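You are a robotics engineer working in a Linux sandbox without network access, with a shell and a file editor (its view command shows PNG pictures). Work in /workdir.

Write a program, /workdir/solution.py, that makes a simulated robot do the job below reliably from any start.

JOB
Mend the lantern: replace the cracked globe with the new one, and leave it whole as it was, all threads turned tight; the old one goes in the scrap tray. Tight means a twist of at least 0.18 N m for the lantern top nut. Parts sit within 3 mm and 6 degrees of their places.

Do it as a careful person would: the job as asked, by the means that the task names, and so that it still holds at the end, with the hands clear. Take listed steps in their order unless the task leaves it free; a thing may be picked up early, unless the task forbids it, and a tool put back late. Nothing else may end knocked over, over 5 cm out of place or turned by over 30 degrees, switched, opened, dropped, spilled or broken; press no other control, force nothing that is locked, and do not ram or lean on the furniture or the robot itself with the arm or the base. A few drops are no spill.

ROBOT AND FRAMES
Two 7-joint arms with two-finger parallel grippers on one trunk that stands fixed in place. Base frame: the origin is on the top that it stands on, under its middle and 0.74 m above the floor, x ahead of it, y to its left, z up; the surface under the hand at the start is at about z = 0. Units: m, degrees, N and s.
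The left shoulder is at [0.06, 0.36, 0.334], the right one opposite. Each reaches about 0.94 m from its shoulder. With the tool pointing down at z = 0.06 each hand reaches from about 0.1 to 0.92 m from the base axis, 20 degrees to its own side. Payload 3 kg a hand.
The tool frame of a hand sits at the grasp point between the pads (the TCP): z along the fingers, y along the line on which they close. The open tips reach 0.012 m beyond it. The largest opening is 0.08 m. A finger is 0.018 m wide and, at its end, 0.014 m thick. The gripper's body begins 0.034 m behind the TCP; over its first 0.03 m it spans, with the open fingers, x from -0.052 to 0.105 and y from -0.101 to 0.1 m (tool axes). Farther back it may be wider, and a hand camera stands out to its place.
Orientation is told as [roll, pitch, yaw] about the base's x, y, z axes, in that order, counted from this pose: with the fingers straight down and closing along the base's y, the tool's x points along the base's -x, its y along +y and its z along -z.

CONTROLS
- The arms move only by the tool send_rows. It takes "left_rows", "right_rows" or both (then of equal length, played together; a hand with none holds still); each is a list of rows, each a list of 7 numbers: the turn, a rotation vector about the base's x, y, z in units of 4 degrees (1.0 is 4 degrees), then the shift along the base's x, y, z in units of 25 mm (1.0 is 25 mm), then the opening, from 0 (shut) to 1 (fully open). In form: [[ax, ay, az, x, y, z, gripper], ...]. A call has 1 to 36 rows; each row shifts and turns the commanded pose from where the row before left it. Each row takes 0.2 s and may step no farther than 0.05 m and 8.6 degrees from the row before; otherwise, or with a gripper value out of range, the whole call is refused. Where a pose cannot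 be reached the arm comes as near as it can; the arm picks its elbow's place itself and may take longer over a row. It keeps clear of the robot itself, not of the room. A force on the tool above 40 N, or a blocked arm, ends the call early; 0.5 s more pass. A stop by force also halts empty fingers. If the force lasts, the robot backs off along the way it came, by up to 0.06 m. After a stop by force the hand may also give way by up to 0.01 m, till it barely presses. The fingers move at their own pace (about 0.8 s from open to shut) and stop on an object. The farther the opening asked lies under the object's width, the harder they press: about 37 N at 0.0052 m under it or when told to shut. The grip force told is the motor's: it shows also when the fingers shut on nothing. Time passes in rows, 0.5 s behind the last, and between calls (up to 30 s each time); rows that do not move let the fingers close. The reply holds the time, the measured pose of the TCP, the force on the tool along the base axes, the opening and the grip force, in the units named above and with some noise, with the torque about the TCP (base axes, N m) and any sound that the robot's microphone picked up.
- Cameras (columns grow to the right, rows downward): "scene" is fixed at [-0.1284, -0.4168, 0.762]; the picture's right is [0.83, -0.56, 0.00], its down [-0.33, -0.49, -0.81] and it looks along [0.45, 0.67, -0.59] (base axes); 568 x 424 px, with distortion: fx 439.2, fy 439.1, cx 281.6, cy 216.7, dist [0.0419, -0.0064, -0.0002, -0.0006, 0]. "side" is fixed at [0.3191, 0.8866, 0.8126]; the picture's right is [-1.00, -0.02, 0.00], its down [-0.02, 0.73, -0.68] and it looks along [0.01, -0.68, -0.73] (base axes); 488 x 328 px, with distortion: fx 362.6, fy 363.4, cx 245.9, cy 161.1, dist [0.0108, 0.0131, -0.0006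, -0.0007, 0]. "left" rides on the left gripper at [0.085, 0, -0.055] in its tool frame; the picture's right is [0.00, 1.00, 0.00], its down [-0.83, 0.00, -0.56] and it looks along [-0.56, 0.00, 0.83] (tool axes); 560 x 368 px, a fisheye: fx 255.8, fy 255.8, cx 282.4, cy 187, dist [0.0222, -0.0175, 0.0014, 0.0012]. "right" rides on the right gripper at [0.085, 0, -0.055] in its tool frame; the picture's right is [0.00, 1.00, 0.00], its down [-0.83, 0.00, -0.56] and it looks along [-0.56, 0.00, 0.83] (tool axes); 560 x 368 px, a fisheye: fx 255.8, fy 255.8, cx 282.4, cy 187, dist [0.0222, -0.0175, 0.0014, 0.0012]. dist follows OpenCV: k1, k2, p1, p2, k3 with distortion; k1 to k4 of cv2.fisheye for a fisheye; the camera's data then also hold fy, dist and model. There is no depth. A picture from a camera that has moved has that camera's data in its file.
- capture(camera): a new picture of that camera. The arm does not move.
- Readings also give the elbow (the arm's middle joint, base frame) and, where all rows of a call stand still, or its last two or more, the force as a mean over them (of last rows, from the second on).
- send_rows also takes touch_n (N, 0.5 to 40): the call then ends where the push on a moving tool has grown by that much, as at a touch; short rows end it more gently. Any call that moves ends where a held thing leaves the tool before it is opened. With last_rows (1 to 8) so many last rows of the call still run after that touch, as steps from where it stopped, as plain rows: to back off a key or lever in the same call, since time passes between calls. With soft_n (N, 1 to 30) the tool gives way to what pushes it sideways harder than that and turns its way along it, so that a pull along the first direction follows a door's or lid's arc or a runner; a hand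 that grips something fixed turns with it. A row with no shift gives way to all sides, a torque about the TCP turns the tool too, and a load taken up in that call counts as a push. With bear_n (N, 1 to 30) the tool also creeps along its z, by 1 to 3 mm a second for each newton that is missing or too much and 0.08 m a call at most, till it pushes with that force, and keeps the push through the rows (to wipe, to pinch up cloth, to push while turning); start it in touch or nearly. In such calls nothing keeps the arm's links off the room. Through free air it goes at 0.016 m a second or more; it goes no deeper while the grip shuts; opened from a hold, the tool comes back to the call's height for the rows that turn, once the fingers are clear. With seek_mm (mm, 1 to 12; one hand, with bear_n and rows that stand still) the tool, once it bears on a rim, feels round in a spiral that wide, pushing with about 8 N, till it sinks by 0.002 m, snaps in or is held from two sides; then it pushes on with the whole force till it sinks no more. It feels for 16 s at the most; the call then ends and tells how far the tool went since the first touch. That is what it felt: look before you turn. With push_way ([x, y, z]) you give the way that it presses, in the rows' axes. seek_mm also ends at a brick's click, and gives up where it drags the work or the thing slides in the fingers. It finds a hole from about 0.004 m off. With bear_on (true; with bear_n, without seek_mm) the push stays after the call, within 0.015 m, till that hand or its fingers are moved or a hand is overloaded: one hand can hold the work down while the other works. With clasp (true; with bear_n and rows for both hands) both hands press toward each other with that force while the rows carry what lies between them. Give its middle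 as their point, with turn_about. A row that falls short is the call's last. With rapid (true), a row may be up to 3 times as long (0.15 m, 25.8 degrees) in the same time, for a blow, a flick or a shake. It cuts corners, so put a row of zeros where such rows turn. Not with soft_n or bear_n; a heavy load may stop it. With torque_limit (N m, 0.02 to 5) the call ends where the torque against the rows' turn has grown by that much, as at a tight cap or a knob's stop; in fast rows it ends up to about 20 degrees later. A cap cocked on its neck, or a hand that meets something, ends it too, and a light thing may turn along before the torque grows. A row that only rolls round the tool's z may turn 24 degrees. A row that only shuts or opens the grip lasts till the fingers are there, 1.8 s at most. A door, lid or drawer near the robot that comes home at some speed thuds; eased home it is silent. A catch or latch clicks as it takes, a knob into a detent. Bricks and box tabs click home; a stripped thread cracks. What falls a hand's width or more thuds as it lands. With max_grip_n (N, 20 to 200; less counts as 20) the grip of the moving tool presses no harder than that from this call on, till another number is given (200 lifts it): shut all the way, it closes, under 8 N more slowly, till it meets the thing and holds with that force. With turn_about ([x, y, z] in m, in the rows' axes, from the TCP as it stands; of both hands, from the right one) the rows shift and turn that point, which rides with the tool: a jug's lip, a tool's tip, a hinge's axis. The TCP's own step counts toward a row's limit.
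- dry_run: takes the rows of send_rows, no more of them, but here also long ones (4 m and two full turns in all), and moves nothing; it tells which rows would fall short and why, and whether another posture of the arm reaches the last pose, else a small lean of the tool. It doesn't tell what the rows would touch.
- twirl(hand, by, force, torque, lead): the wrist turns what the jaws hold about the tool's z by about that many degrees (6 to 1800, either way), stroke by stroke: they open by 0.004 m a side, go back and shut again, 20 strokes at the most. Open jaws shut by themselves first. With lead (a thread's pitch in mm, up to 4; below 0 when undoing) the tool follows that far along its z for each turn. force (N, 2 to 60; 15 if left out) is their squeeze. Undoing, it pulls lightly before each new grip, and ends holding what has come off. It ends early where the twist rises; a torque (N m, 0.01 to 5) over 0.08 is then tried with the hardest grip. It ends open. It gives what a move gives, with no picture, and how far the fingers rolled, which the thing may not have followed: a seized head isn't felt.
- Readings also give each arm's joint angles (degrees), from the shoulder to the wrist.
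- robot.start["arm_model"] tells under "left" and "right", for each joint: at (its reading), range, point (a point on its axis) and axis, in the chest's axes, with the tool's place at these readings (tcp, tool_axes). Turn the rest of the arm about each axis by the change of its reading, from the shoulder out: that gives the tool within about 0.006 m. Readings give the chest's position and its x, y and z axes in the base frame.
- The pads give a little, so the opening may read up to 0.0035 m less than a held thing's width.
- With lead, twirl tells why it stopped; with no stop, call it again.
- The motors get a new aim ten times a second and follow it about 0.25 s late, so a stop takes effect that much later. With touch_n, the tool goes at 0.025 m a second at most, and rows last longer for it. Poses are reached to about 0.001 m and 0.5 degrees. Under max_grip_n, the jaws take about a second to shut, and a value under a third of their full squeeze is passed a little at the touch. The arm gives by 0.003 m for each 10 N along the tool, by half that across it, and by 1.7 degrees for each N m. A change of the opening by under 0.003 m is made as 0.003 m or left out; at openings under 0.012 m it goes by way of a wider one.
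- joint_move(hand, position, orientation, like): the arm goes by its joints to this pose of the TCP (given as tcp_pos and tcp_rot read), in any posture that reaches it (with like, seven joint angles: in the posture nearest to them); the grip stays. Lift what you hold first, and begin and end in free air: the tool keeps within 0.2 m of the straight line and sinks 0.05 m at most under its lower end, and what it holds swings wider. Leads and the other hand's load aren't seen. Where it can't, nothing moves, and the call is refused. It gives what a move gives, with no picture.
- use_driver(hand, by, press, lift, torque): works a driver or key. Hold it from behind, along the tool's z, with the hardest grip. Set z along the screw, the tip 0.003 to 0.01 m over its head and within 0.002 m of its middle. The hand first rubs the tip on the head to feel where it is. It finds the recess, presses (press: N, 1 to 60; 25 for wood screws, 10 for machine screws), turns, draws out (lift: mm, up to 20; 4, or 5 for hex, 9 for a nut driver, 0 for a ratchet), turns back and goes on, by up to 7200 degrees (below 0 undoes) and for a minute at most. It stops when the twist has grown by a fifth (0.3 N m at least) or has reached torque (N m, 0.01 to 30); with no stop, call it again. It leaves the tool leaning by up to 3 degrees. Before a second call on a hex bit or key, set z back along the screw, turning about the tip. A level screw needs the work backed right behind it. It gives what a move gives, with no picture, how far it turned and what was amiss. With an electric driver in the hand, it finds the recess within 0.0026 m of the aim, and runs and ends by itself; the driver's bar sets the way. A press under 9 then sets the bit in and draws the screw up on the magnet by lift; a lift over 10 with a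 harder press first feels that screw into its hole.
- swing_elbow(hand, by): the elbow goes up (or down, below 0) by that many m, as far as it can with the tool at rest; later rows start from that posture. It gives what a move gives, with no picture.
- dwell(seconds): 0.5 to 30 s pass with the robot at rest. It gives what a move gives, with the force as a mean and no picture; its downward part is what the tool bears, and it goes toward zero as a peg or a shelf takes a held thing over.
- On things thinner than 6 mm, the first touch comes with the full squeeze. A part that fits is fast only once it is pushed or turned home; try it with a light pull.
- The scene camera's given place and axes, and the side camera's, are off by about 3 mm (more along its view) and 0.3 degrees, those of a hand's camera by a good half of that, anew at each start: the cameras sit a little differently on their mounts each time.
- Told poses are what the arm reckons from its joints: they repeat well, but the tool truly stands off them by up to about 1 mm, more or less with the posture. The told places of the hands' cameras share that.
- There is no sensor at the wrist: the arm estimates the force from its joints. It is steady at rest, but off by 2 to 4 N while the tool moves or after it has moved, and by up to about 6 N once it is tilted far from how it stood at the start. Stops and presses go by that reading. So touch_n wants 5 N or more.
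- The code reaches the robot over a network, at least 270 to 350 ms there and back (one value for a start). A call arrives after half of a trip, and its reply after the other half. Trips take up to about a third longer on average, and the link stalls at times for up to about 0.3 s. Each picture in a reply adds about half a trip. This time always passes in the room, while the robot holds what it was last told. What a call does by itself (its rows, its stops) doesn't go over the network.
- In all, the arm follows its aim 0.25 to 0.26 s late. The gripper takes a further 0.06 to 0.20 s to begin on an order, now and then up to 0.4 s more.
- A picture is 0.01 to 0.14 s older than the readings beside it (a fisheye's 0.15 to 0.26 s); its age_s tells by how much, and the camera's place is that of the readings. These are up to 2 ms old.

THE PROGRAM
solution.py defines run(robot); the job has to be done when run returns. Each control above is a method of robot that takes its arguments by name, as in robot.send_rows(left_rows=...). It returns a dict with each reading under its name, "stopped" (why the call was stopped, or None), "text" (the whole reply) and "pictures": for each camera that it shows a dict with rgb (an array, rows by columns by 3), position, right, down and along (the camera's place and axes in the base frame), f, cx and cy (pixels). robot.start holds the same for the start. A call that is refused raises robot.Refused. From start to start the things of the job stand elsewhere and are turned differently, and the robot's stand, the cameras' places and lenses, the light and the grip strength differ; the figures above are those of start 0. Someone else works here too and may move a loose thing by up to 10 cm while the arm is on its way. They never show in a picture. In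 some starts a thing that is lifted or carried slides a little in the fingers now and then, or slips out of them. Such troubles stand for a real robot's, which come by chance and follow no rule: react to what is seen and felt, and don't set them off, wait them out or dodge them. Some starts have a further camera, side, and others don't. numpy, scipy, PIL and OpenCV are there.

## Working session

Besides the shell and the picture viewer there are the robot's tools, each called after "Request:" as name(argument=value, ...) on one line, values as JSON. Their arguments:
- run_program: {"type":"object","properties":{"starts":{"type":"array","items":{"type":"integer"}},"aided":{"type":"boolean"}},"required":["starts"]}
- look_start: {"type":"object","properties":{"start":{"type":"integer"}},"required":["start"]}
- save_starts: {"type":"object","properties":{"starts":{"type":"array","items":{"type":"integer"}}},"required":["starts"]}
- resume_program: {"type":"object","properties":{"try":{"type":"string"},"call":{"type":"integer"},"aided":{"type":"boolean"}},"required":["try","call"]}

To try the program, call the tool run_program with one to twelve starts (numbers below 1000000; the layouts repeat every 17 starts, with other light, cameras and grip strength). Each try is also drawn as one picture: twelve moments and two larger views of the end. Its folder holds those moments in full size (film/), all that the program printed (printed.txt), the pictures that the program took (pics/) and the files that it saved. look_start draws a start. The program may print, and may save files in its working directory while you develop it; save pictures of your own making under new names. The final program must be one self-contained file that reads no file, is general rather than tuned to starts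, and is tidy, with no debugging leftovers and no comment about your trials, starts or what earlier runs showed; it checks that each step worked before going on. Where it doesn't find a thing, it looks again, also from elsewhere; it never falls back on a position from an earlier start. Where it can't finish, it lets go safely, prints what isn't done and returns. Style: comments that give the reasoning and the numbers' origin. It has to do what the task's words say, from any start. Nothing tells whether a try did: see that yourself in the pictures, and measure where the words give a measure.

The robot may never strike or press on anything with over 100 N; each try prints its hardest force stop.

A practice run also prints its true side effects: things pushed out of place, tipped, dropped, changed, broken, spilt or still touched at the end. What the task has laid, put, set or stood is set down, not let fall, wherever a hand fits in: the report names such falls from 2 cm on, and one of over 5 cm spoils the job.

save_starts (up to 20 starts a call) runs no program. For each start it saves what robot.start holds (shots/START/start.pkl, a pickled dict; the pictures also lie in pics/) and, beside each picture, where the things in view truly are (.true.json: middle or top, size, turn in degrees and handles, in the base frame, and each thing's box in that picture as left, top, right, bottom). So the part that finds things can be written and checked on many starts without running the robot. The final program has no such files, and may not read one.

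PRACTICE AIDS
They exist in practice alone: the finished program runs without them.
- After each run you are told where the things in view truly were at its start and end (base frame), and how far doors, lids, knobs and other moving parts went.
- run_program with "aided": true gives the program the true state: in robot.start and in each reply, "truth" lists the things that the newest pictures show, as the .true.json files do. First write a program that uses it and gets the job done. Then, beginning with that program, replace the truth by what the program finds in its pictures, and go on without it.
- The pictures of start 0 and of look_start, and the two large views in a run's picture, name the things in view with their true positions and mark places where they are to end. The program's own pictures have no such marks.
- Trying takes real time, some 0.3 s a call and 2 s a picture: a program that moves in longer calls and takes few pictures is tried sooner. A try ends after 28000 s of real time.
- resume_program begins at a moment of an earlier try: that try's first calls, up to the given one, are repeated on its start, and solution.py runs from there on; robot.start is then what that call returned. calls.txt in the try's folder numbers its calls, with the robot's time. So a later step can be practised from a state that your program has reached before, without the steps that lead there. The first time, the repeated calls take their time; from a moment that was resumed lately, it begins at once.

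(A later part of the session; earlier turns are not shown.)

```bash
cd /workdir && cat src/e_bench.py src/f_sight.py
```

```text
class Bench:
    """What stands where, and how the working arm gets about without touching it."""

    def __init__(self, robot):
        readings = dict(robot.start)
        self.robot = robot
        self.arm, self.other = Arm(robot, readings, "left"), Arm(robot, readings, "right")
        self.room = Room()
        self.things = {}      # name: Body, of everything that is not in the hand
        self.stack = []       # the names of the parts on the lantern, bottom to top
        self.missing = None   # the name of a thing that is not where it was
        self.held = None      # the name of the part in the hand
        self.in_hand = None   # its Body in the tool's frame
        self.held_width = 0.0

    @property
    def load(self):
        return self.in_hand.carried_to(*self.arm.pose)

    def bodies(self, *but):
        return [body for name, body in self.things.items() if name not in but]

    def clearance(self, poses, joints, opening, ignore=()):
        """The least gap that the hand, its load and the forearm keep to anything else."""
        hand = hand_spheres(opening)
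        if self.held:
            hull = self.in_hand.hull()
            hand = np.vstack([hand, np.column_stack([hull, np.zeros(len(hull))])])
        spheres = np.vstack([np.column_stack([place + hand[:, :3] @ axes.T, hand[:, 3]]) for place, axes in poses]
                            + [self.arm.link_spheres(angles) for angles in joints])
        middles, radii = spheres[:, :3], spheres[:, 3]
        others = self.other.link_spheres(self.other.joints, whole=True)
        gaps = [self.room.gap(middles),
                # The robot itself keeps its arms some 20 mm apart.
                (np.linalg.norm(middles[:, None] - others[:, :3], axis=-1) - others[:, 3] - 0.02).min(1),
                np.where(radii > 12.5 * MM, middles[:, 2], 1.0)]   # only the fingers may go down to the table
        gaps += [body.gap(middles) for body in self.bodies(*ignore)]
        return (np.min(gaps, 0) - radii).min()

    def rate(self, pose, rise, opening, ignore=()):
        """How well the hand can come straight down to a pose from `rise` above it, from 0 to 2:
        by the room left in the joints (full marks at 25 degrees) and round the hand (at 40 mm).
        Below 0 if it will not do."""
        poses = [(pose[0] + share * rise * UP, pose[1]) for share in (0, 0.4, 1)]
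        joints, margin = [None], 25.0
        for place, axes in poses:
            angles, room = self.arm.inverse(place, axes, joints[-1])
            joints.append(angles)
            margin = min(margin, room)
            if margin < 4:
                return -1.0
        gap = self.clearance(poses, joints[1:], opening, ignore)
        return margin / 25 + min(gap / 0.04, 1) if gap > 3 * MM else -1.0

    def routes(self, place, axes):
        """Ways to a pose, each as (up, across, down): across at the lowest height that keeps 20 mm
        from everything. Later ones go by a handy midway point, or lean their ups and downs
        away from the other arm, whose shoulder overhangs its foot."""
        arm = self.arm
        start, start_axes = arm.aim
        midway = arm.shoulder + 0.45 * unit((start + place - 2 * arm.shoulder) * [1, 1, 0])
        midway_axes = turn(np.radians(arm.bearing(midway) + arm.mid_twist + 90 - heading_of(axes[:, 1])) * UP) @ axes

        def over(point, height, lean):
            away = (point - self.other.shoulder) * [1, 1, 0]
            return point + (height - point[2]) * (UP + lean * unit(away) * (np.linalg.norm(away) < 0.35))

        def gap(way):
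            return self.clearance(way, [arm.inverse(*pose)[0] for pose in way[::3]], arm.opening)

        for lean, detour in [(0, False), (0.4, False), (0, True), (0.4, True), (1, False), (1, True)]:
            for height in np.arange(max(start[2], place[2]), 0.52, 0.025):
                ends = [(over(start, height, lean), start_axes), (over(place, height, lean), axes)]
                across = arm.way([ends[0], *[(np.r_[midway[:2], height], midway_axes)] * detour, ends[1]])
                if gap(across) > 0.02:
                    up, down = arm.way([arm.aim, ends[0]]), arm.way([ends[1], (place, axes)])
                    # Next to a thing there is little room to begin with; it only must not get less.
                    if all(gap(leg) > min(gap(end) - MM, 5 * MM) for leg, end in ((up, up[:1]), (down, down[-1:]))):
                        yield up, across, down
                    break

    def go(self, place, axes, onward=None):
        """Go to a pose through free air, and make sure that the arm can go on from there to the
        place `onward`. Gives False, with the hand somewhere in free air, if it cannot.

        The elbow drifts on a long way, so the way is tried out and gone piece by piece."""
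        arm = self.arm
        for up, across, down in self.routes(place, axes):
            pieces = [up] + [across[first:first + 19] for first in range(0, len(across) - 1, 18)] + [down]
            if not arm.can_follow(up + pieces[1][1:]):
                continue
            for piece in pieces:
                if piece is not up:
                    arm.raise_elbow()
                way = [arm.aim] + piece[1:]
                beyond = arm.way([way[-1], (onward, axes)])[1:] if piece is down and onward is not None else []
                moves = np.abs(np.array(arm.rows(way))[:, :6]).max() > 0.03
                if (moves or beyond) and piece is not up and not arm.can_follow(way + beyond):
                    return False
                if moves:
                    self.check(arm.send(arm.rows(way)))
            return True
        return False

    def hover(self, poses, rise, opening, ignore=()):
        """Bring the hand to `rise` above the best of these poses, and give that pose. Less
        turning counts as a little better."""
        arm = self.arm
        worths = [self.rate(pose, rise, opening, ignore) for pose in poses]
        ranked = sorted((abs(arm.twist(*poses[i]) - arm.twist(*arm.aim)) / 900 - worth, i)
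                        for i, worth in enumerate(worths) if worth > 0)
        for _, i in ranked[:6]:
            place, axes = poses[i]
            if self.go(place + rise * UP, axes, onward=place):
                return place, axes
        raise NoWay(f"the {arm.side} hand finds no clear way to {np.round(poses[0][0], 2)}")

    def check(self, stopped, touch=False):
        """After a move: the load must still be held, and only an expected touch may have stopped it."""
        if self.held and ("left the tool" in (stopped or "") or self.arm.opening < self.held_width - 5 * MM):
            name, self.held = self.held, None
            self.things[name] = Body(PARTS[name].shape, self.load.middle * [1, 1, 0])
            self.missing = name
            raise Unfinished(f"the {name} slipped out of the fingers")
        if stopped and not (touch and "force" in stopped):
            raise Unfinished(f"the hand was stopped: {stopped}")

    def move(self, place=None, axes=None, **options):
        self.check(self.arm.move(place, axes, **options))

    def rise(self, height, step=0.01):
        self.move(self.arm.aim[0] + height * UP, step=step)

    def free_spots(self, radius, near):
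        """Bare places on the table for a thing of this radius, the handiest first."""
        spots = Plan(near, 0.5, 0.02).points(0.0).reshape(-1, 3)
        low, high = (np.min([self.room.gap(points)] + [body.gap(points) for body in self.bodies()], 0)
                     for points in (spots + 8 * MM * UP, spots + 0.12 * UP))
        reach, apart = (np.linalg.norm((spots - arm.shoulder)[:, :2], axis=1) for arm in (self.arm, self.other))
        # The open fingers want some 60 mm beside the thing, the palm and camera 160 mm round it,
        # and the wrist 300 mm from the other arm; the arm is at ease 0.42 to 0.62 m from its shoulder.
        cramped = np.maximum([0.06 + radius - low, 0.16 - high, 0.3 - apart, abs(reach - 0.52) - 0.1], 0).sum(0)
        cost = np.where(low > radius + 0.025, np.linalg.norm(spots - near, axis=1) + 4 * cramped, np.inf)
        for _ in range(12):
            if np.isfinite(cost.min()):
                spot = spots[cost.argmin()]
                cost[np.linalg.norm(spots - spot, axis=1) < 0.05] = np.inf
                yield spot

    def station(self, bearing, distance, height=0.38):
        """A pose high over the table with the camera looking down: so far from the shoulder, in
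        a direction counted from straight ahead towards the other arm."""
        heading = self.arm.sense * bearing
        return self.arm.shoulder * [1, 1, 0] + distance * level(heading) + height * UP, tool_axes(heading, 27)

    def change_arms(self):
        """Put the working arm away and take the other. Stretched up and back to its own side,
        an arm takes the least room from the other one."""
        self.go(*self.station(-15, 0.42, 0.42))
        if self.arm.tcp[2] < 0.35 or not any(self.arm.change_posture(np.radians([back, 20, 0, 30, 0, 130, 0]))
                                             for back in (-120, -90, -60)):
            raise NoWay(f"the {self.arm.side} arm cannot make way")
        self.arm, self.other = self.other, self.arm
        if self.arm.tcp[2] > 0.55 and not self.arm.change_posture(self.arm.inverse(*self.station(0, 0.45, 0.45))[0]):
            raise NoWay(f"the {self.arm.side} arm cannot come back")
RESTING = [0.01, 0.01, 0.6 * MM, 0, 0, 0]   # a fit's slack for a thing on its support; z for the arm's own error
ROLLING = [0.01, 0.01, 0.6 * MM, 0, 0, 0.25]   # for a tube on its side, which may also point anywhere
ON_ROD = [0.3 * MM, 0.3 * MM, 4 * MM, 0, 0, 0]   # for the nut, which runs up and down the rod
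ASKEW = [3 * MM, 3 * MM, 4 * MM, 0.06, 0.06, 0]   # for a part that may not be down in its seat
AROUND = [0 * UP] + [5 * MM * level(heading) for heading in (0, 90, 180, 270)]

# What each thing looks like from above, as (cue, height, inner and outer radius, weight).
LOOKS = {
    "base": [("teal", 0.04, 0.04, 0.055, 1.0), ("teal", 0.03, 0.07, 0.08, -0.5)],
    "nut": [("yellow", 0.012, 0, 0.011, 1.0), ("yellow", 0.012, 0.025, 0.035, -1.0)],
    "hood": [("teal", 0.006, 0.008, 0.04, 1.0), ("teal", 0.006, 0.05, 0.06, -1.0)],
    "ring": [("grey", 0.021, 0.005, 0.02, 1.0), ("grey", 0.012, 0.04, 0.05, -1.0)],
    "old globe": [("soot", 0.035, 0, 0.026, 1.0), ("soot", 0.035, 0.06, 0.07, -1.0)],
    "new globe": [("line", 0.07, 0.0255, 0.028, 1.0), ("line", 0.07, 0, 0.021, -0.7),
                  ("line", 0.07, 0.033, 0.04, -0.5)],
    "lying globe": [("glass", 0.028, 0, 0.026, 1.0), ("glass", 0.028, 0.05, 0.06, -1.0)],
}
# Where to look from, as (bearing, distance): the first four cover the middle of the table.
STATIONS = [(30, 0.51), (50, 0.4), (62, 0.6), (47, 0.67), (0, 0.4), (0, 0.65), (28, 0.76), (-30, 0.45), (80, 0.42)]


class Lookout(Bench):
    """Finding things, and keeping track of them."""

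    def look(self):
        view = self.arm.look()
        self.room.carve(view)
        return view

    def in_the_way(self, *but):
        return self.bodies(*but) + ([self.load] if self.held else [])

    @property
    def lantern(self):
        return self.things["base"].foot

    def lantern_parts(self):
        """What a fit of the lantern goes by: not the nut, whose height varies, nor a globe, which has play."""
        return ["base"] + [name for name in self.stack if name in ("ring", "hood")]

    def shift_lantern(self, foot):
        shift = foot - self.lantern
        for name in ["base", *self.stack]:
            self.things[name] = self.things[name].shifted(shift)

    def seat_of(self, name):
        return self.lantern + PARTS[name].seat * UP

    def survey(self):
        """Look the table over with both hands' cameras, and find the lantern, the tray and the new globe."""
        for picture in self.robot.start["pictures"].values():
            if picture.get("model") != "fisheye":
                self.room.carve(View(picture))
        self.go(*self.station(-15, 0.42, 0.42))
        views = [self.look()]
        self.change_arms()
        self.stack = ["old globe", *MENDED[1:]]
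        self.things["base"] = Body(BASE, 0 * UP)
        self.things.update({name: Body(PARTS[name].shape, self.seat_of(name)) for name in self.stack})
        stations = self.tour([self.station(*station) for station in STATIONS])
        views += [view for _, view in zip(range(4), stations)]
        for name in ("base", "tray", "new globe"):
            while not self.spot(name, views):
                views.append(next(stations, None))
                if views[-1] is None:
                    raise Hopeless(f"the {name} is nowhere to be seen")
            body = self.things[name]
            self.room.forget(body.middle, body.shape.radius + 0.02)

    def tour(self, poses):
        """Pictures from those of these poses that the hand can get to."""
        for pose in poses:
            if self.rate(pose, 0, self.arm.opening) > 0 and self.go(*pose):
                yield self.look()

    def search(self):
        """Find the missing thing: from three sides over where it last was, then from all stations."""
        name, views = self.missing, []
        over = self.things[name].middle * [1, 1, 0] + 0.3 * UP
        near = [(over, tool_axes(self.arm.bearing(over) + self.arm.mid_twist + twist)) for twist in (0, 110, -110)]
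        for view in self.tour(near + [self.station(*station) for station in STATIONS]):
            views.append(view)
            if len(views) > 1 and self.spot(name, views[-4:]):
                self.missing = None
                return
        raise Hopeless(f"the {name} is nowhere to be seen")

    def spot(self, name, views):
        """Look for a thing all over the table: by its colours, then by its edges. Gives whether it was found."""
        if name == "tray":
            middle = find_tray(views)
            if middle is not None:
                self.things[name] = Body(TRAY, middle)
            return middle is not None
        plan, guesses = Plan(), []

        def places(look):
            return [place for _, place in plan.peaks(plan.score(views, LOOKS[look]), 0.3)]

        if name == "base":
            parts = [self.things[part] for part in self.lantern_parts()]
            guesses = [([body.shifted(place - self.lantern) for body in parts], RESTING) for place in places(name)]
        else:
            shape = PARTS[name].shape
            guesses = [([Body(shape, place)], RESTING[:2] + [2 * MM, 0, 0, 0]) for place in places(name)]
            if "globe" in name:
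                shape = LYING_GLOBE if shape.clear else shape
                guesses += [([Body(shape, place + shape.radius * UP - shape.height / 2 * axis, axis)], ROLLING)
                            for place in places("lying globe" if shape.clear else name)
                            for axis in map(level, range(0, 180 if shape.clear else 360, 30))]
            below = [part for part in self.stack if part != name]
            if all(PARTS[part].seat < PARTS[name].seat for part in below):   # it may have dropped down the rod
                guesses.append(([Body(PARTS[name].shape, self.seat_of(name))], ASKEW))
        others = self.in_the_way(name, *(["base", *self.stack] if name == "base" else []))
        fits = [fit(views, bodies, slack, others=others, reaches=(12, 8, 4, 2.5, 2)) for bodies, slack in guesses]
        found = max(fits, key=lambda one: one.share * (one.count > 30), default=None)
        if found is None or not found.sure(0.45):
            return False
        if name == "base":
            self.shift_lantern(found.body.foot)
        else:
            self.things[name] = found.body
            self.stack = below + [name] * bool(found.body.middle[2] > 0.08)
        return True

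    def lose(self, name):
        self.missing = name
        raise Unfinished(f"the {name} is not where it was")

    def sight_lantern(self, view):
        names = self.lantern_parts()
        found = best_fit([view], [self.things[name].shifted(-self.lantern[2] * UP) for name in names], RESTING, AROUND,
                         others=self.in_the_way(*names), reaches=(12, 6, 3, 2))
        if not found.sure():
            self.lose("base")
        self.shift_lantern(found.body.foot)

    def sight(self, name, view, slack=RESTING):
        """Fit a part anew, near where it should be."""
        body = self.things[name]
        found = best_fit([view], [body], ROLLING if body.lying else slack, AROUND,
                         others=self.in_the_way(name), reaches=(12, 6, 3, 2))
        if not found.sure():
            self.lose(name)
        self.things[name] = found.body
        return found.body

    def calibrate(self):
        """Find how the working hand's camera truly sits. Seen from all sides and at a slant, the
        lantern only stands in one and the same place if the camera's error is allowed for."""
        arm = self.arm
        views = list(self.tour([(self.lantern + height * UP, tool_axes(arm.bearing(self.lantern) + arm.mid_twist + twist, slant))
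                                for height, twist, slant in [(0.29, 0, 0), (0.245, -115, 0), (0.25, -45, 35), (0.24, -25, 0),
                                                             (0.24, 65, 0), (0.24, 135, 0), (0.25, 95, 30)]]))
        if len(views) < 4:
            raise NoWay("the hand cannot get round the lantern")
        names = self.lantern_parts()
        found = fit(views, [self.things[name] for name in names], RESTING, others=self.in_the_way(*names),
                    reaches=(12, 8, 4, 2.5, 2, 2), mount=arm.mount)
        if not found.sure():
            arm.mount.error = np.zeros(6)
            self.lose("base")
        arm.mount.known = True
        self.shift_lantern(found.body.foot)
```

```bash
cd /workdir && cat src/g_hands.py src/h_nut.py src/i_job.py
```

```text
# Where to try next when a part comes down on an edge: once more as it is, then round about.
PECKS = [0 * UP] * 2 + [radius * MM * level(heading) for radius in (2, 3.5) for heading in range(0, 360, 60)]


class Handler(Lookout):
    """Taking parts up and setting them down."""

    @property
    def slant(self):
        """The hand's slant at which its load stands upright."""
        return np.degrees(np.arctan2(self.in_hand.axis[0], -self.in_hand.axis[2]))

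    def clear_of_rod(self, height):
        """How far something at this height on the lantern must rise to be well over the rod."""
        return max(ROD_TOP + 0.022 - height, 0.03)

    def grips(self, name, slant):
        body = self.things[name]
        return [(body.at(PARTS[name].grip), tool_axes(heading, slant)) for heading in self.arm.headings(body.foot)]

    def reach_for(self, name, grips):
        """Open over a part, see where exactly it is, and come down round it."""
        arm, on_lantern = self.arm, name in self.stack
        arm.asked = min(PARTS[name].width + 0.026, 0.08)
        rise = max(0.05, on_lantern * self.clear_of_rod(grips[0][0][2] - 0.012))
        place, _ = self.hover(grips, rise, arm.asked, ["base", *self.stack] if on_lantern else [name])
        expected, view = self.things[name], self.look()
        if on_lantern:
            self.sight_lantern(view)
        slack = RESTING if not on_lantern else ON_ROD if name == "nut" else ASKEW if self.askew else RESTING
        place = place + self.sight(name, view, slack).middle - expected.middle
        self.move(place + rise * UP)
        self.move(place, step=5 * MM, touch_n=8)

    def close_on(self, name, force=None):
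        """The pads give, so a right grip reads up to 3.5 mm under the part's width."""
        self.arm.grip(0, force or PARTS[name].force)
        if abs(self.arm.opening - PARTS[name].width + MM) > 3 * MM:
            raise Unfinished(f"the fingers missed the {name}")

    def take_up(self, name):
        """Note how the gripped part sits in the hand, and lift it clear."""
        arm, on_lantern = self.arm, name in self.stack
        body = self.things.pop(name).seen_from(*arm.pose)
        self.stack = [part for part in self.stack if part != name]
        self.askew = self.askew and not on_lantern
        # The jaws have centred and squared it across their line of closing.
        self.in_hand = Body(body.shape, body.foot * [1, 0, 1], body.axis * [1, 0, 1])
        self.held, self.held_width = name, arm.opening
        self.sight_load(self.look(), [2 * MM, 0.3 * MM, MM], [0 * UP])
        self.rise(self.clear_of_rod(self.load.foot[2]) if on_lantern else 0.03, step=6 * MM)

    def sight_load(self, view, slack=(0.3 * MM, 0.2 * MM, 5 * MM), shifts=(0 * UP, -3 * MM * UP, -6 * MM * UP)):
        """Fit the load anew. Once held, it can only slide with its weight, down between the pads."""
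        across = self.arm.axes[:, 1]
        frame = np.column_stack([np.cross(across, UP), across, UP])
        found = best_fit([view], [self.load], [*slack, 0, 0, 0], shifts, frame=frame, others=self.bodies(),
                         reaches=(8, 4, 2.5, 2))
        if found.sure():
            self.in_hand = found.body.seen_from(*self.arm.pose)

    def bring(self, foot, rise, ignore=()):
        """Hold the load upright, `rise` over a place for its foot, and look at both."""
        landings = [tool_axes(heading, self.slant) for heading in self.arm.headings(foot)]
        self.hover([(foot - axes @ self.in_hand.foot, axes) for axes in landings], rise, self.arm.opening, ignore)
        view = self.look()
        self.sight_load(view)
        return view

    def lower(self, foot):
        """Bring the load over a place and down until it touches; gives how high over the place that was."""
        arm = self.arm
        place = foot - arm.aim[1] @ self.in_hand.foot
        self.move(np.r_[place[:2], arm.aim[0][2]])
        self.check(arm.move(place - 5 * MM * UP, step=2 * MM, touch_n=6), touch=True)
        return self.load.foot[2] - foot[2]

    def let_go(self, height, rise=0.05):
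        """Open, leaving the load on a support of this height, and rise from it."""
        name, body = self.held, self.load
        self.arm.grip(self.held_width + 0.025)
        self.held, self.things[name] = None, body.shifted((height - body.foot[2]) * UP)
        self.rise(rise)

    def set_down(self, foot):
        """Stand the load on the level place under it. A touch that comes too early is tried again,
        since the force's reading wavers; if it stays, something is in the way."""
        name = self.held
        if not any(self.lower(foot) < 8 * MM for _ in range(3)):
            raise Unfinished(f"the {name} met something on its way down")
        self.let_go(foot[2])
        self.sight(name, self.look())

    def put_aside(self):
        for spot in self.free_spots(self.in_hand.shape.radius, self.lantern):
            try:
                self.bring(spot, 0.03)
            except NoWay:
                continue
            return self.set_down(spot)
        raise NoWay(f"there is no room for the {self.held}")

    def scrap(self):
        """Stand the old globe in the middle of the tray, if the tray's floor still shows all round it."""
        middle = self.things["tray"].foot + TRAY_FLOOR * UP
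        view = self.bring(middle, 0.05, ["tray"])
        floor = middle + 0.04 * np.array([level(heading) for heading in range(0, 360, 10)])
        floor = floor[view.visible(floor, [Body(SOLID_GLOBE, self.load.foot, self.load.axis)])]
        if len(floor) and sample(colours(view)["yellow"], view.project(floor)).mean() < 0.7:
            self.lose("tray")
        self.set_down(middle)

    def seat(self):
        """Put the load on the lantern. It is let go only where it has sunk to its seat's height:
        on an edge it would stand at least 4 mm higher."""
        name = self.held
        loose = THREAD_LENGTH * UP * (name == "nut")
        rise = self.clear_of_rod((self.seat_of(name) + loose)[2])
        self.sight_lantern(self.bring(self.seat_of(name) + loose, rise, ["base", *self.stack]))
        foot = self.seat_of(name) + loose
        for peck in PECKS:
            if abs(self.lower(foot + peck)) < 2.2 * MM:
                break
            self.rise(4 * MM)
        else:
            self.fumbled = True
            raise Unfinished(f"the {name} does not go into its seat")
        self.stack.append(name)
        self.let_go(foot[2], max(0.05, self.clear_of_rod(self.arm.tcp[2] - 0.012)))
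        view = self.look()
        self.sight_lantern(view)
        body = self.sight(name, view, ON_ROD if name == "nut" else ASKEW)
        off = body.foot - self.seat_of(name) - loose
        self.askew = abs(off[2]) > 2.5 * MM or np.linalg.norm(off[:2]) > 2.5 * MM or body.lean > 4
        if self.askew:
            raise Unfinished(f"the {name} sits askew")
PITCH = MM
TIGHT = 0.18          # N m, as the task asks
PRESS = 20            # N; the lantern is so light that without a press it would turn with the nut
TURNING_GRIP = 18.5 * MM   # the TCP over the nut's foot: the pads may slide 5 mm before they meet the hood


class NutRunner(Handler):
    """Undoing and tightening the nut, in strokes of the wrist that press the lantern onto the table."""

    def sweep(self):
        """The ends of the widest range of headings in which the hand is free to turn the nut."""
        place, headings = self.seat_of("nut") + PARTS["nut"].grip * UP, self.arm.headings(self.lantern)
        free = [self.rate((place, tool_axes(heading)), 0.04, 0.04, ["base", *self.stack]) > 0 for heading in headings]
        labels, count = ndimage.label(free)
        widest = max((headings[labels == label] for label in range(1, count + 1)), key=len, default=[])
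        if len(widest) < 7:
            raise NoWay("the hand has no room to turn the nut")
        return widest[0], widest[-1]

    def sight_nut(self, heading):
        """Look at the nut from just over it; gives how far it stands over its seat."""
        self.arm.asked = 0.042
        if not self.go(self.seat_of("nut") + 0.06 * UP, tool_axes(heading)):
            raise NoWay("the hand cannot get over the nut")
        view = self.look()
        self.sight_lantern(view)
        return self.sight("nut", view, ON_ROD).foot[2] - self.seat_of("nut")[2]

    def grip_nut(self, height, force):
        """Come down on the rod's axis, till the TCP is so high over the nut's foot, and close."""
        place = np.r_[self.lantern[:2], self.things["nut"].foot[2] + height]
        self.move(np.r_[place[:2], self.arm.aim[0][2]])
        self.move(place, step=5 * MM, touch_n=8)
        self.close_on("nut", force)

    def release_nut(self):
        self.check(self.arm.bear(0))
        self.arm.grip(0.042)
        self.rise(0.04)

    def stroke(self, degrees):
        self.check(self.arm.bear(PRESS) or self.arm.bear(PRESS, degrees, PITCH * degrees / 360))

    def take_nut_off(self):
        """Strokes until the nut has risen to the thread's end and half a turn more. Then the robot's
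        own twirl, which tries it with a light pull, tells whether it is free."""
        arm, (first, last) = self.arm, self.sweep()
        spare = 360
        for _ in range(int(10 * 360 / (last - first))):
            if self.sight_nut(first) > THREAD_LENGTH - 0.8 * MM:
                if spare <= 0:
                    break
                spare -= last - first
            self.grip_nut(TURNING_GRIP, 200)
            self.stroke(last - first)
            self.release_nut()
        self.sight_nut((first + last) / 2)
        self.grip_nut(PARTS["nut"].grip, 200)
        reply = arm.call("twirl", hand=arm.side, by=-360, force=20, lead=-PITCH / MM)
        if "come off" not in (reply["stopped"] or ""):
            raise Unfinished("the nut does not come off")
        self.close_on("nut")
        self.things["nut"] = Body(NUT, arm.tcp - PARTS["nut"].grip * UP)
        self.take_up("nut")

    def turn_home(self, degrees, twists):
        """Turn the nut on in small steps; gives whether it came to its stop.

        The twist's reading wavers by 0.1 N m, too much to go by alone. But when the nut stops, the
        pads ride up on its corners, which opens the jaws by about 1 mm and takes some 0.4 N m."""
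        arm, widths = self.arm, []
        self.check(arm.bear(PRESS))
        for _ in range(int(degrees / 7)):
            self.check(arm.bear(PRESS, -7))
            widths.append(arm.opening)
            twists.append(arm.reading("moment")[2])
            twist = max(twists[-6:]) - np.median(twists)
            if widths[-1] > min(widths) + 0.7 * MM and twist > TIGHT:
                print(f"The nut is tight; its twist read {twist:.2f} N m.")
                return True
        return False

    def tighten(self):
        """Run the nut down, in long strokes while it is over 2 mm from its seat. The squeeze is
        kept to 32 N, so that at the stop the pads slip before the lantern does."""
        (first, last), twists = self.sweep(), []
        for _ in range(int(10 * 360 / (last - first))):
            far = self.sight_nut(last) > 2 * MM
            self.grip_nut(TURNING_GRIP, 32)
            home = self.stroke(first - last) if far else self.turn_home(last - first, twists)
            self.release_nut()
            if home:
                self.tight = self.sight_nut((first + last) / 2) < 1.2 * MM
                break
        if not self.tight:
            self.askew = True
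            raise Unfinished("the nut does not run down to its seat")
class Job(NutRunner):
    """The job as a list of what must be true, of which the first that is not gets seen to.
    So after a slip, or when a thing was moved, the work goes on from how things then stand."""

    def __init__(self, robot):
        super().__init__(robot)
        self.surveyed = self.tight = self.inspected = False
        self.askew = False     # the top part on the lantern must come off again
        self.fumbled = False   # the load must be set down and taken anew
        self.trouble = None    # what went wrong in the last step
        self.wrong_arm = False

    @property
    def scrapped(self):
        globe, tray = self.things.get("old globe"), self.things.get("tray")
        return bool(globe and tray) and np.linalg.norm((globe.middle - tray.foot)[:2]) < 0.04

    @property
    def sound(self):
        """Whether all that is on the lantern may stay there."""
        return self.stack == MENDED[:len(self.stack)] and not self.askew

    def next_step(self):
        if self.trouble:
            return self.back_off
        if not self.surveyed:
            return self.survey
        if self.missing:
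            return self.search
        if self.wrong_arm:
            return self.put_aside if self.held else self.change_arms
        if not self.arm.mount.known:
            return self.calibrate
        if self.held == "old globe":
            return self.scrap
        if self.held:
            due = self.sound and self.scrapped and self.held == MENDED[len(self.stack)]
            well_held = abs(self.slant - PARTS[self.held].slant) < 8 and not self.fumbled
            return self.seat if due and well_held else self.put_aside
        if self.stack[-1:] == ["nut"] and not self.sound:
            return self.take_nut_off
        if not (self.sound and self.scrapped and self.stack == MENDED):
            return self.pick
        if not self.tight:
            return self.tighten
        return None if self.inspected else self.inspect

    def survey(self):
        super().survey()
        self.surveyed = True

    def change_arms(self):
        super().change_arms()
        self.wrong_arm = False

    def pick(self):
        """Take the next part: off the lantern, for the tray, or for the lantern. Where there is no
        room for its proper grip, any other will do to bring it into the open."""
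        name = self.stack[-1] if not self.sound else MENDED[len(self.stack)] if self.scrapped else "old globe"
        proper = PARTS[name].slant
        try:
            self.reach_for(name, self.grips(name, proper))
        except NoWay:
            if name in self.stack:
                raise
            self.reach_for(name, [grip for slant in (-15, 0, 15, 30) if slant != proper for grip in self.grips(name, slant)])
        self.close_on(name)
        self.fumbled = False
        self.take_up(name)

    def back_off(self):
        """After a mishap: let go of anything that is not the load, and get clear of the rod."""
        arm, trouble, self.trouble = self.arm, self.trouble, None
        self.wrong_arm = self.wrong_arm or isinstance(trouble, NoWay)
        if arm.tcp[2] < 0.3:
            if not self.held:
                arm.bear(0)
                arm.grip(arm.opening + 0.016)
            lowest = min(arm.tcp[2] - 0.012, self.load.foot[2] if self.held else 1.0)
            self.rise(self.clear_of_rod(lowest) if np.linalg.norm((arm.tcp - self.lantern)[:2]) < 0.06 else 0.03)

    def inspect(self):
        """A last look from clear above: the lantern whole, and the old globe in the tray."""
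        for name, sight in (("old globe", lambda view: self.sight("old globe", view)), ("base", self.sight_lantern)):
            over = self.things[name].foot + (self.things[name].shape.height + 0.1) * UP
            self.hover([(over, tool_axes(heading)) for heading in self.arm.headings(over)], 0, self.arm.opening)
            sight(self.look())
        self.inspected = True

    def work(self):
        """A run without a mishap takes 20 steps; a mishap adds up to 6."""
        for _ in range(70):
            step = self.next_step()
            if step is None:
                return
            try:
                step()
            except Unfinished as trouble:
                print(f"Trying again: {trouble}.")
                self.trouble = trouble
        raise Hopeless("too much went wrong")

    def give_up(self, reason):
        """Set any load down, on a free place or else straight below, and say what is left to do."""
        for step in (self.back_off, self.put_aside, self.set_down_here):
            try:
                if self.held or step == self.back_off:
                    step()
            except Unfinished as trouble:
                print(f"While stopping: {trouble}.")
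        left = [f"the {name} is not on the lantern" for name in MENDED if name not in self.stack]
        left += ["the old globe is not in the tray"] * (not self.scrapped) + ["the nut is not tight"] * (not self.tight)
        print(f"Not done, as {reason}: {'; '.join(left) or 'the last check is missing'}.")

    def set_down_here(self):
        self.lower(self.load.foot * [1, 1, 0])
        self.let_go(self.load.foot[2], 0.1)


def run(robot):
    job = Job(robot)
    try:
        job.work()
        print("Done: the lantern is whole with the new globe, and the old globe is in the tray.")
    except Hopeless as reason:
        job.give_up(reason)
```

```bash
cd /workdir && ls dev runs shots && cat dev/build.sh dev/full.py dev/proxy.py dev/trace.py dev/short.py dev/use.py dev/data.py 2>/dev/null
```

```text
dev:
a.png
armmodel.py
b.png
build.sh
cam.py
data.py
e1.py
e10.py
e11.py
e12.py
e13.py
e14.py
e2.py
e3.py
e4.py
e5.py
e6.py
e7.py
e8.py
e8x.py
e9.py
f_job_old.py
full.py
kin.py
lib0.py
lint.py
m1.png
m2.png
mont.py
moves.py
nutlog.py
proxy.py
short.py
src_old
st.py
t1.py
t10.py
t11.py
t2.py
t3.py
t4.py
t5.py
t6.py
t7.py
t8.py
t9.py
trace.py
use.py

runs:
002_start0
003_start0
004_start0
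005_start0
006_start0
007_start1
007_start12
007_start2
007_start3
007_start4
007_start5
008_start0
009_start0
010_start0
010_start2
011_start0
011_start2
011_start7
012_start0
012_start1
012_start10
012_start11
012_start13
012_start14
012_start2
012_start3
012_start4
012_start6
012_start8
012_start9
013_start0
014_start0
015_start0
016_start0
018_start12
018_start14
018_start3
018_start5
019_start0
019_start14
019_start3
019_start5
020_start0
020_start14
020_start3
020_start5
021_start5
022_start5

shots:
0
1
10
11
12
13
14
15
16
18
2
22
29
3
35
39
4
46
5
6
63
7
8
80
9
#!/bin/bash
# build.sh            -> final solution ; build.sh x.py -> sources + proxy + experiment
cd /workdir; first=1; : > solution.py
for f in src/[a-y]_*.py; do [ $first = 1 ] || printf '\n\n' >> solution.py; first=0; cat $f >> solution.py; done
if [ -n "$1" ]; then printf '\n\n' >> solution.py; cat dev/proxy.py dev/trace.py >> solution.py; for x in "$@"; do cat dev/$x >> solution.py; done; fi
python3 -m py_compile solution.py
_run=run
_next=Job.next_step
def _ns(s):
    st=_next(s); r=_R[0]
    r.log('STEP',getattr(st,'__name__',None),s.arm.side,'held',s.held,'stack',s.stack,'trouble',repr(s.trouble),{n:np.round(b.foot*1e3,1).tolist() for n,b in s.things.items()})
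    return st
Job.next_step=_ns
_lower=Job.lower
def _lw(s,foot):
    h=_lower(s,foot); _R[0].log('LOWER',s.held,'%.1f'%(h*1e3),'in_hand',s.in_hand.foot*1e3); return h
Job.lower=_lw
_sn=Job.sight_nut
def _snn(s,h):
    x=_sn(s,h); T=_R[0].truth
    _R[0].log('NUT %.2f'%(x*1e3),*(['true %.1f'%(T['lantern top nut']['centre'][2]*1e3-193.5),'yaw nut %d hood %d base %d'%(T['lantern top nut']['yaw'],T['lantern hood']['yaw'],T['gas lantern base']['yaw']),T['gas lantern base']['centre'][:2]] if 'lantern top nut' in T and 'gas lantern base' in T else [])); return x
Job.sight_nut=_snn
def run(robot):
    traced(robot,_run)
# ---- development only: records calls, pictures and truth ----
import pickle as _pk, time as _time
class Proxy:
    def __init__(s,r):
        s._r=r; s.start=r.start; s.Refused=r.Refused; s.truth={}; s.n=0; s.last=dict(r.start); s.f=open('log.txt','w'); s.tag=''; s._note(r.start); s.fresh={}
    def _note(s,rep):
        s.last.update({k:v for k,v in rep.items() if k.startswith(('left_','right_')) or k=='t'})
        s.fresh={th['name']:th for th in (rep.get('truth') or []) if 'centre' in th}
        s.truth.update(s.fresh)
    def log(s,*a): print(*a,file=s.f,flush=True)
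    def __getattr__(s,name):
        def f(**k):
            s.n+=1
            try: rep=getattr(s._r,name)(**k)
            except Exception as e: s.log(s.n,name,'EXC',repr(e)); raise
            s._note(rep); l=s.last
            h=k.get('hand') or k.get('camera') or ('left' if 'left_rows' in k else 'right')
            opts={a:b for a,b in k.items() if not a.endswith('_rows') and a not in('hand','like','position','orientation')}
            extra=' | '.join(x for x in rep['text'].split('\n') if not x.startswith(('left_','right_','chest','t:')) and 'joints allow' not in x and 'stops so far' not in x)
            if name=='capture':
                _pk.dump(dict(pic=rep['pictures'][h],state={a:b for a,b in l.items() if a not in('pictures','arm_model','truth')},truth=dict(s.truth),fresh=s.fresh),open(f'v{s.n:04d}.pkl','wb'))
                s.log(s.n,'capture',h,{n.split()[-1] if 'globe' not in n else n[:3]:(*[round(x*1e3) for x in t['centre']],int(t['yaw']),t['tilt']) for n,t in s.fresh.items() if n not in('leaflet','potted parsley')})
            elif name=='dry_run': s.log(s.n,'dry',extra[:200])
            else: s.log(s.n,f"t{l['t']}",name,h[0],len(k.get(h+'_rows',[])),opts or '',l[h+'_tcp_pos'],l[h+'_tcp_rot'],'F',l[h+'_force'],'Mz',l[h+'_moment'][2],'w',l[h+'_grip_width'],l[h+'_grip_force'],'q',[round(x) for x in l[h+'_joint angles']],extra[:260])
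            return rep
        return f
np.set_printoptions(precision=2,suppress=True,linewidth=200)
_fit=fit; _R=[None]
def fit(views,bodies,slack,*a,**k):
    f=_fit(views,bodies,slack,*a,**k); nm={id(v):n for n,v in globals().items() if isinstance(v,Shape)}
    if _R[0]: _R[0].log('   fit',[nm.get(id(b.shape)) for b in bodies],'dof',int(np.count_nonzero(slack)),'share %.2f'%f.share,f.count,'at',f.body.foot*1e3,'d',(f.body.foot-bodies[0].foot)*1e3,'tilt',np.degrees(f.body.axis[:2]),'sd',f.spread[:3]*1e3)
    if _R[0]: _F.append(dict(views=[getattr(v,'n',None) for v in views],shapes=[nm.get(id(b.shape)) for b in f.bodies],poses=[(b.foot,b.axis) for b in f.bodies],slack=list(slack),share=f.share,mount=views[0].mount.error.copy(),others=[(nm.get(id(b.shape)),b.foot,b.axis) for b in k.get('others',())]))
    return f
_F=[]
_look=Arm.look
def _lk(s):
    v=_look(s); v.n=_R[0].n; return v
Arm.look=_lk
import traceback as _tb
def traced(robot,body):
    r=Proxy(robot); _R[0]=r
    try: body(r)
    except Exception as e: r.log(_tb.format_exc()); print('EXC',repr(e)[:300])
    _pk.dump(_F,open('fits.pkl','wb'))
import sys,re
L=open(f'/workdir/runs/{sys.argv[1]}/log.txt').read().split('\n'); pat=sys.argv[2] if len(sys.argv)>2 else '.'
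lo=int(sys.argv[3]) if len(sys.argv)>3 else 0; hi=int(sys.argv[4]) if len(sys.argv)>4 else 10**9; n=0
import os
keep=os.environ.get('T','base|nut')
for l in L:
    if l[:1].isdigit(): n=int(l.split()[0])
    if not lo<=n<=hi or not re.search(pat,l): continue
    if ' capture ' in l: l=l.split()[0]+'   '+' '.join(re.findall(r"'(?:%s)': \(.*?\)"%keep,l)).replace("'",'')
    l=re.sub(r"; the commanded pose.*| \(right hand\)|send_rows r|'| sd \[.*|tilt \[0\. 0\.\]",'',l)
    if not os.environ.get('Q'): l=re.sub(r" q \[.*?\]",'',l)
    print(re.sub(r'\s+',' ',l)[:200])
import glob,pickle,os
_src=''.join(open(f).read()+'\n\n' for f in sorted(glob.glob('/workdir/src/[a-y]_*.py')))
exec(compile(_src,'src','exec'),globals())
np.set_printoptions(precision=2,suppress=True,linewidth=200)
def rpy2R(rpy): return Rotation.from_euler('xyz',rpy,degrees=True).as_matrix()@FINGERS_DOWN
def ldv(f,mount=None,h='right'):
    d=pickle.load(open(f,'rb')); s=d['state']
    hand=(np.array(s[h+'_tcp_pos']),rpy2R(s[h+'_tcp_rot']),s[h+'_grip_width']) if h+'_tcp_pos' in s else None
    v=View(d['pic'],mount,hand); v.truth=d['truth']; return v
def overlay(v,bodies,others=(),sc=3,pad=12,reach=2,size=None):
    px=[];fo=[]
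    for b in bodies:
        p,w,k=outline_points(v,b,[*bodies,*others])
        if len(p): px.append(v.project(p)); f,a,c=find_edges(v,p,w,k,reach); fo.append((np.linalg.norm(f-px[-1],axis=1)<0.8)&(c>6))
    if not px: return cv2.resize(v.rgb[:,:,::-1].astype(np.uint8),(size or 400,size or 400))
    px=np.concatenate(px); ok=np.concatenate(fo); lo=np.maximum(px.min(0)-pad,0).astype(int); hi=(px.max(0)+pad).astype(int)
    im=v.rgb[lo[1]:hi[1],lo[0]:hi[0],::-1].astype(np.uint8)
    if size: sc=size/max(im.shape[:2])
    im=cv2.resize(im,None,fx=sc,fy=sc,interpolation=cv2.INTER_CUBIC)
    for p,o in zip(px,ok): cv2.circle(im,tuple(np.round(((p-lo+0.5)*sc-0.5)*16).astype(int)),20,(0,255,0) if o else (0,0,255),-1,cv2.LINE_AA,4)
    return im
def tile(ims,cols,out='/workdir/dev/a.png'):
    H=max(i.shape[0] for i in ims); W=max(i.shape[1] for i in ims)
    ims=[cv2.copyMakeBorder(i,0,H-i.shape[0],0,W-i.shape[1],0) for i in ims]
    while len(ims)%cols: ims.append(ims[0]*0)
    cv2.imwrite(out,np.vstack([np.hstack(ims[i:i+cols]) for i in range(0,len(ims),cols)]))
class FakeRobot:
    def __init__(s,start): s.start=start
def replay(run,start,upto=10**9,side='right'):
    """A Job with the room carved from a run's pictures."""
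    st=pickle.load(open(f'/workdir/shots/{start%17}/start.pkl','rb')); j=Job(FakeRobot(st))
    for p in st['pictures'].values():
        if p.get('model')!='fisheye': j.room.carve(View(p))
    for f in sorted(glob.glob(f'/workdir/runs/{run}/v*.pkl')):
        if int(f[-8:-4])>upto: break
        d=pickle.load(open(f,'rb')); s=d['state']; h=min(('left','right'),key=lambda h:np.linalg.norm(np.array(s[h+'_tcp_pos'])-d['pic']['position']))
        j.room.carve(ldv(f,None,h)); j.arm.readings.update(s)
    j.arm.aim=j.arm.pose
    for n,k,sh in(('base','gas lantern base',BASE),('new globe','new globe',NEW_GLOBE),('tray','scrap tray',TRAY)):
        t=d['truth'][k]; j.things[n]=Body(sh,np.array(t['centre'])*[1,1,0]); j.room.forget(j.things[n].foot,sh.radius+0.025)
    return j
def show_room(j):
    j.room.gap(np.zeros((1,3))); H=((j.room.gaps<0)*j.room.points[...,2]).max(2)
    return cv2.resize(cv2.applyColorMap((H/0.28*255).astype(np.uint8)[::-1,::-1],cv2.COLORMAP_JET),None,fx=5,fy=5,interpolation=0)
exec(open('/workdir/dev/use.py').read())
NAMES={'NUT':'lantern top nut','HOOD':'lantern hood','RING':'vent ring','NEW_GLOBE':'new globe','OLD_GLOBE':'cracked globe','BASE':'gas lantern base'}
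def cases(shape,runs=None,most=400):
    """(view, body at true pose, others, gripped) for views in which the shape was fitted"""
    out=[]
    for run in runs or sorted(glob.glob('/workdir/runs/012_*')):
        F=pickle.load(open(run+'/fits.pkl','rb')); done=set()
        for f in F:
            if len(f['views'])!=1 or f['shapes'][0]!=shape or f['views'][0] in done: continue
            n=f['views'][0]; done.add(n); m=Mount(); m.error=f['mount']; v=ldv(run+'/v%04d.pkl'%n,m); v.tag=run[-7:]+':%d'%n
            B={}
            for k,nm in NAMES.items():
                t=v.truth.get(nm)
                if t is None: continue
                sh=globals()[k]; c=np.array(t['centre']); foot=c-sh.height/2*UP
                seats=[0,0.004]+[p.seat for p in PARTS.values() if p.shape is sh]
                z=min(seats,key=lambda s:abs(s-foot[2])); rest=abs(z-foot[2])<0.0008 and t['tilt']==0
                if rest: foot[2]=z
                B[k]=Body(sh,foot); B[k].rest=rest
            if shape in B: out.append((v,B[shape],[b for k,b in B.items() if k!=shape]))
            v.rgb=v.rgb.astype(np.uint8)
    return out[:most]
```

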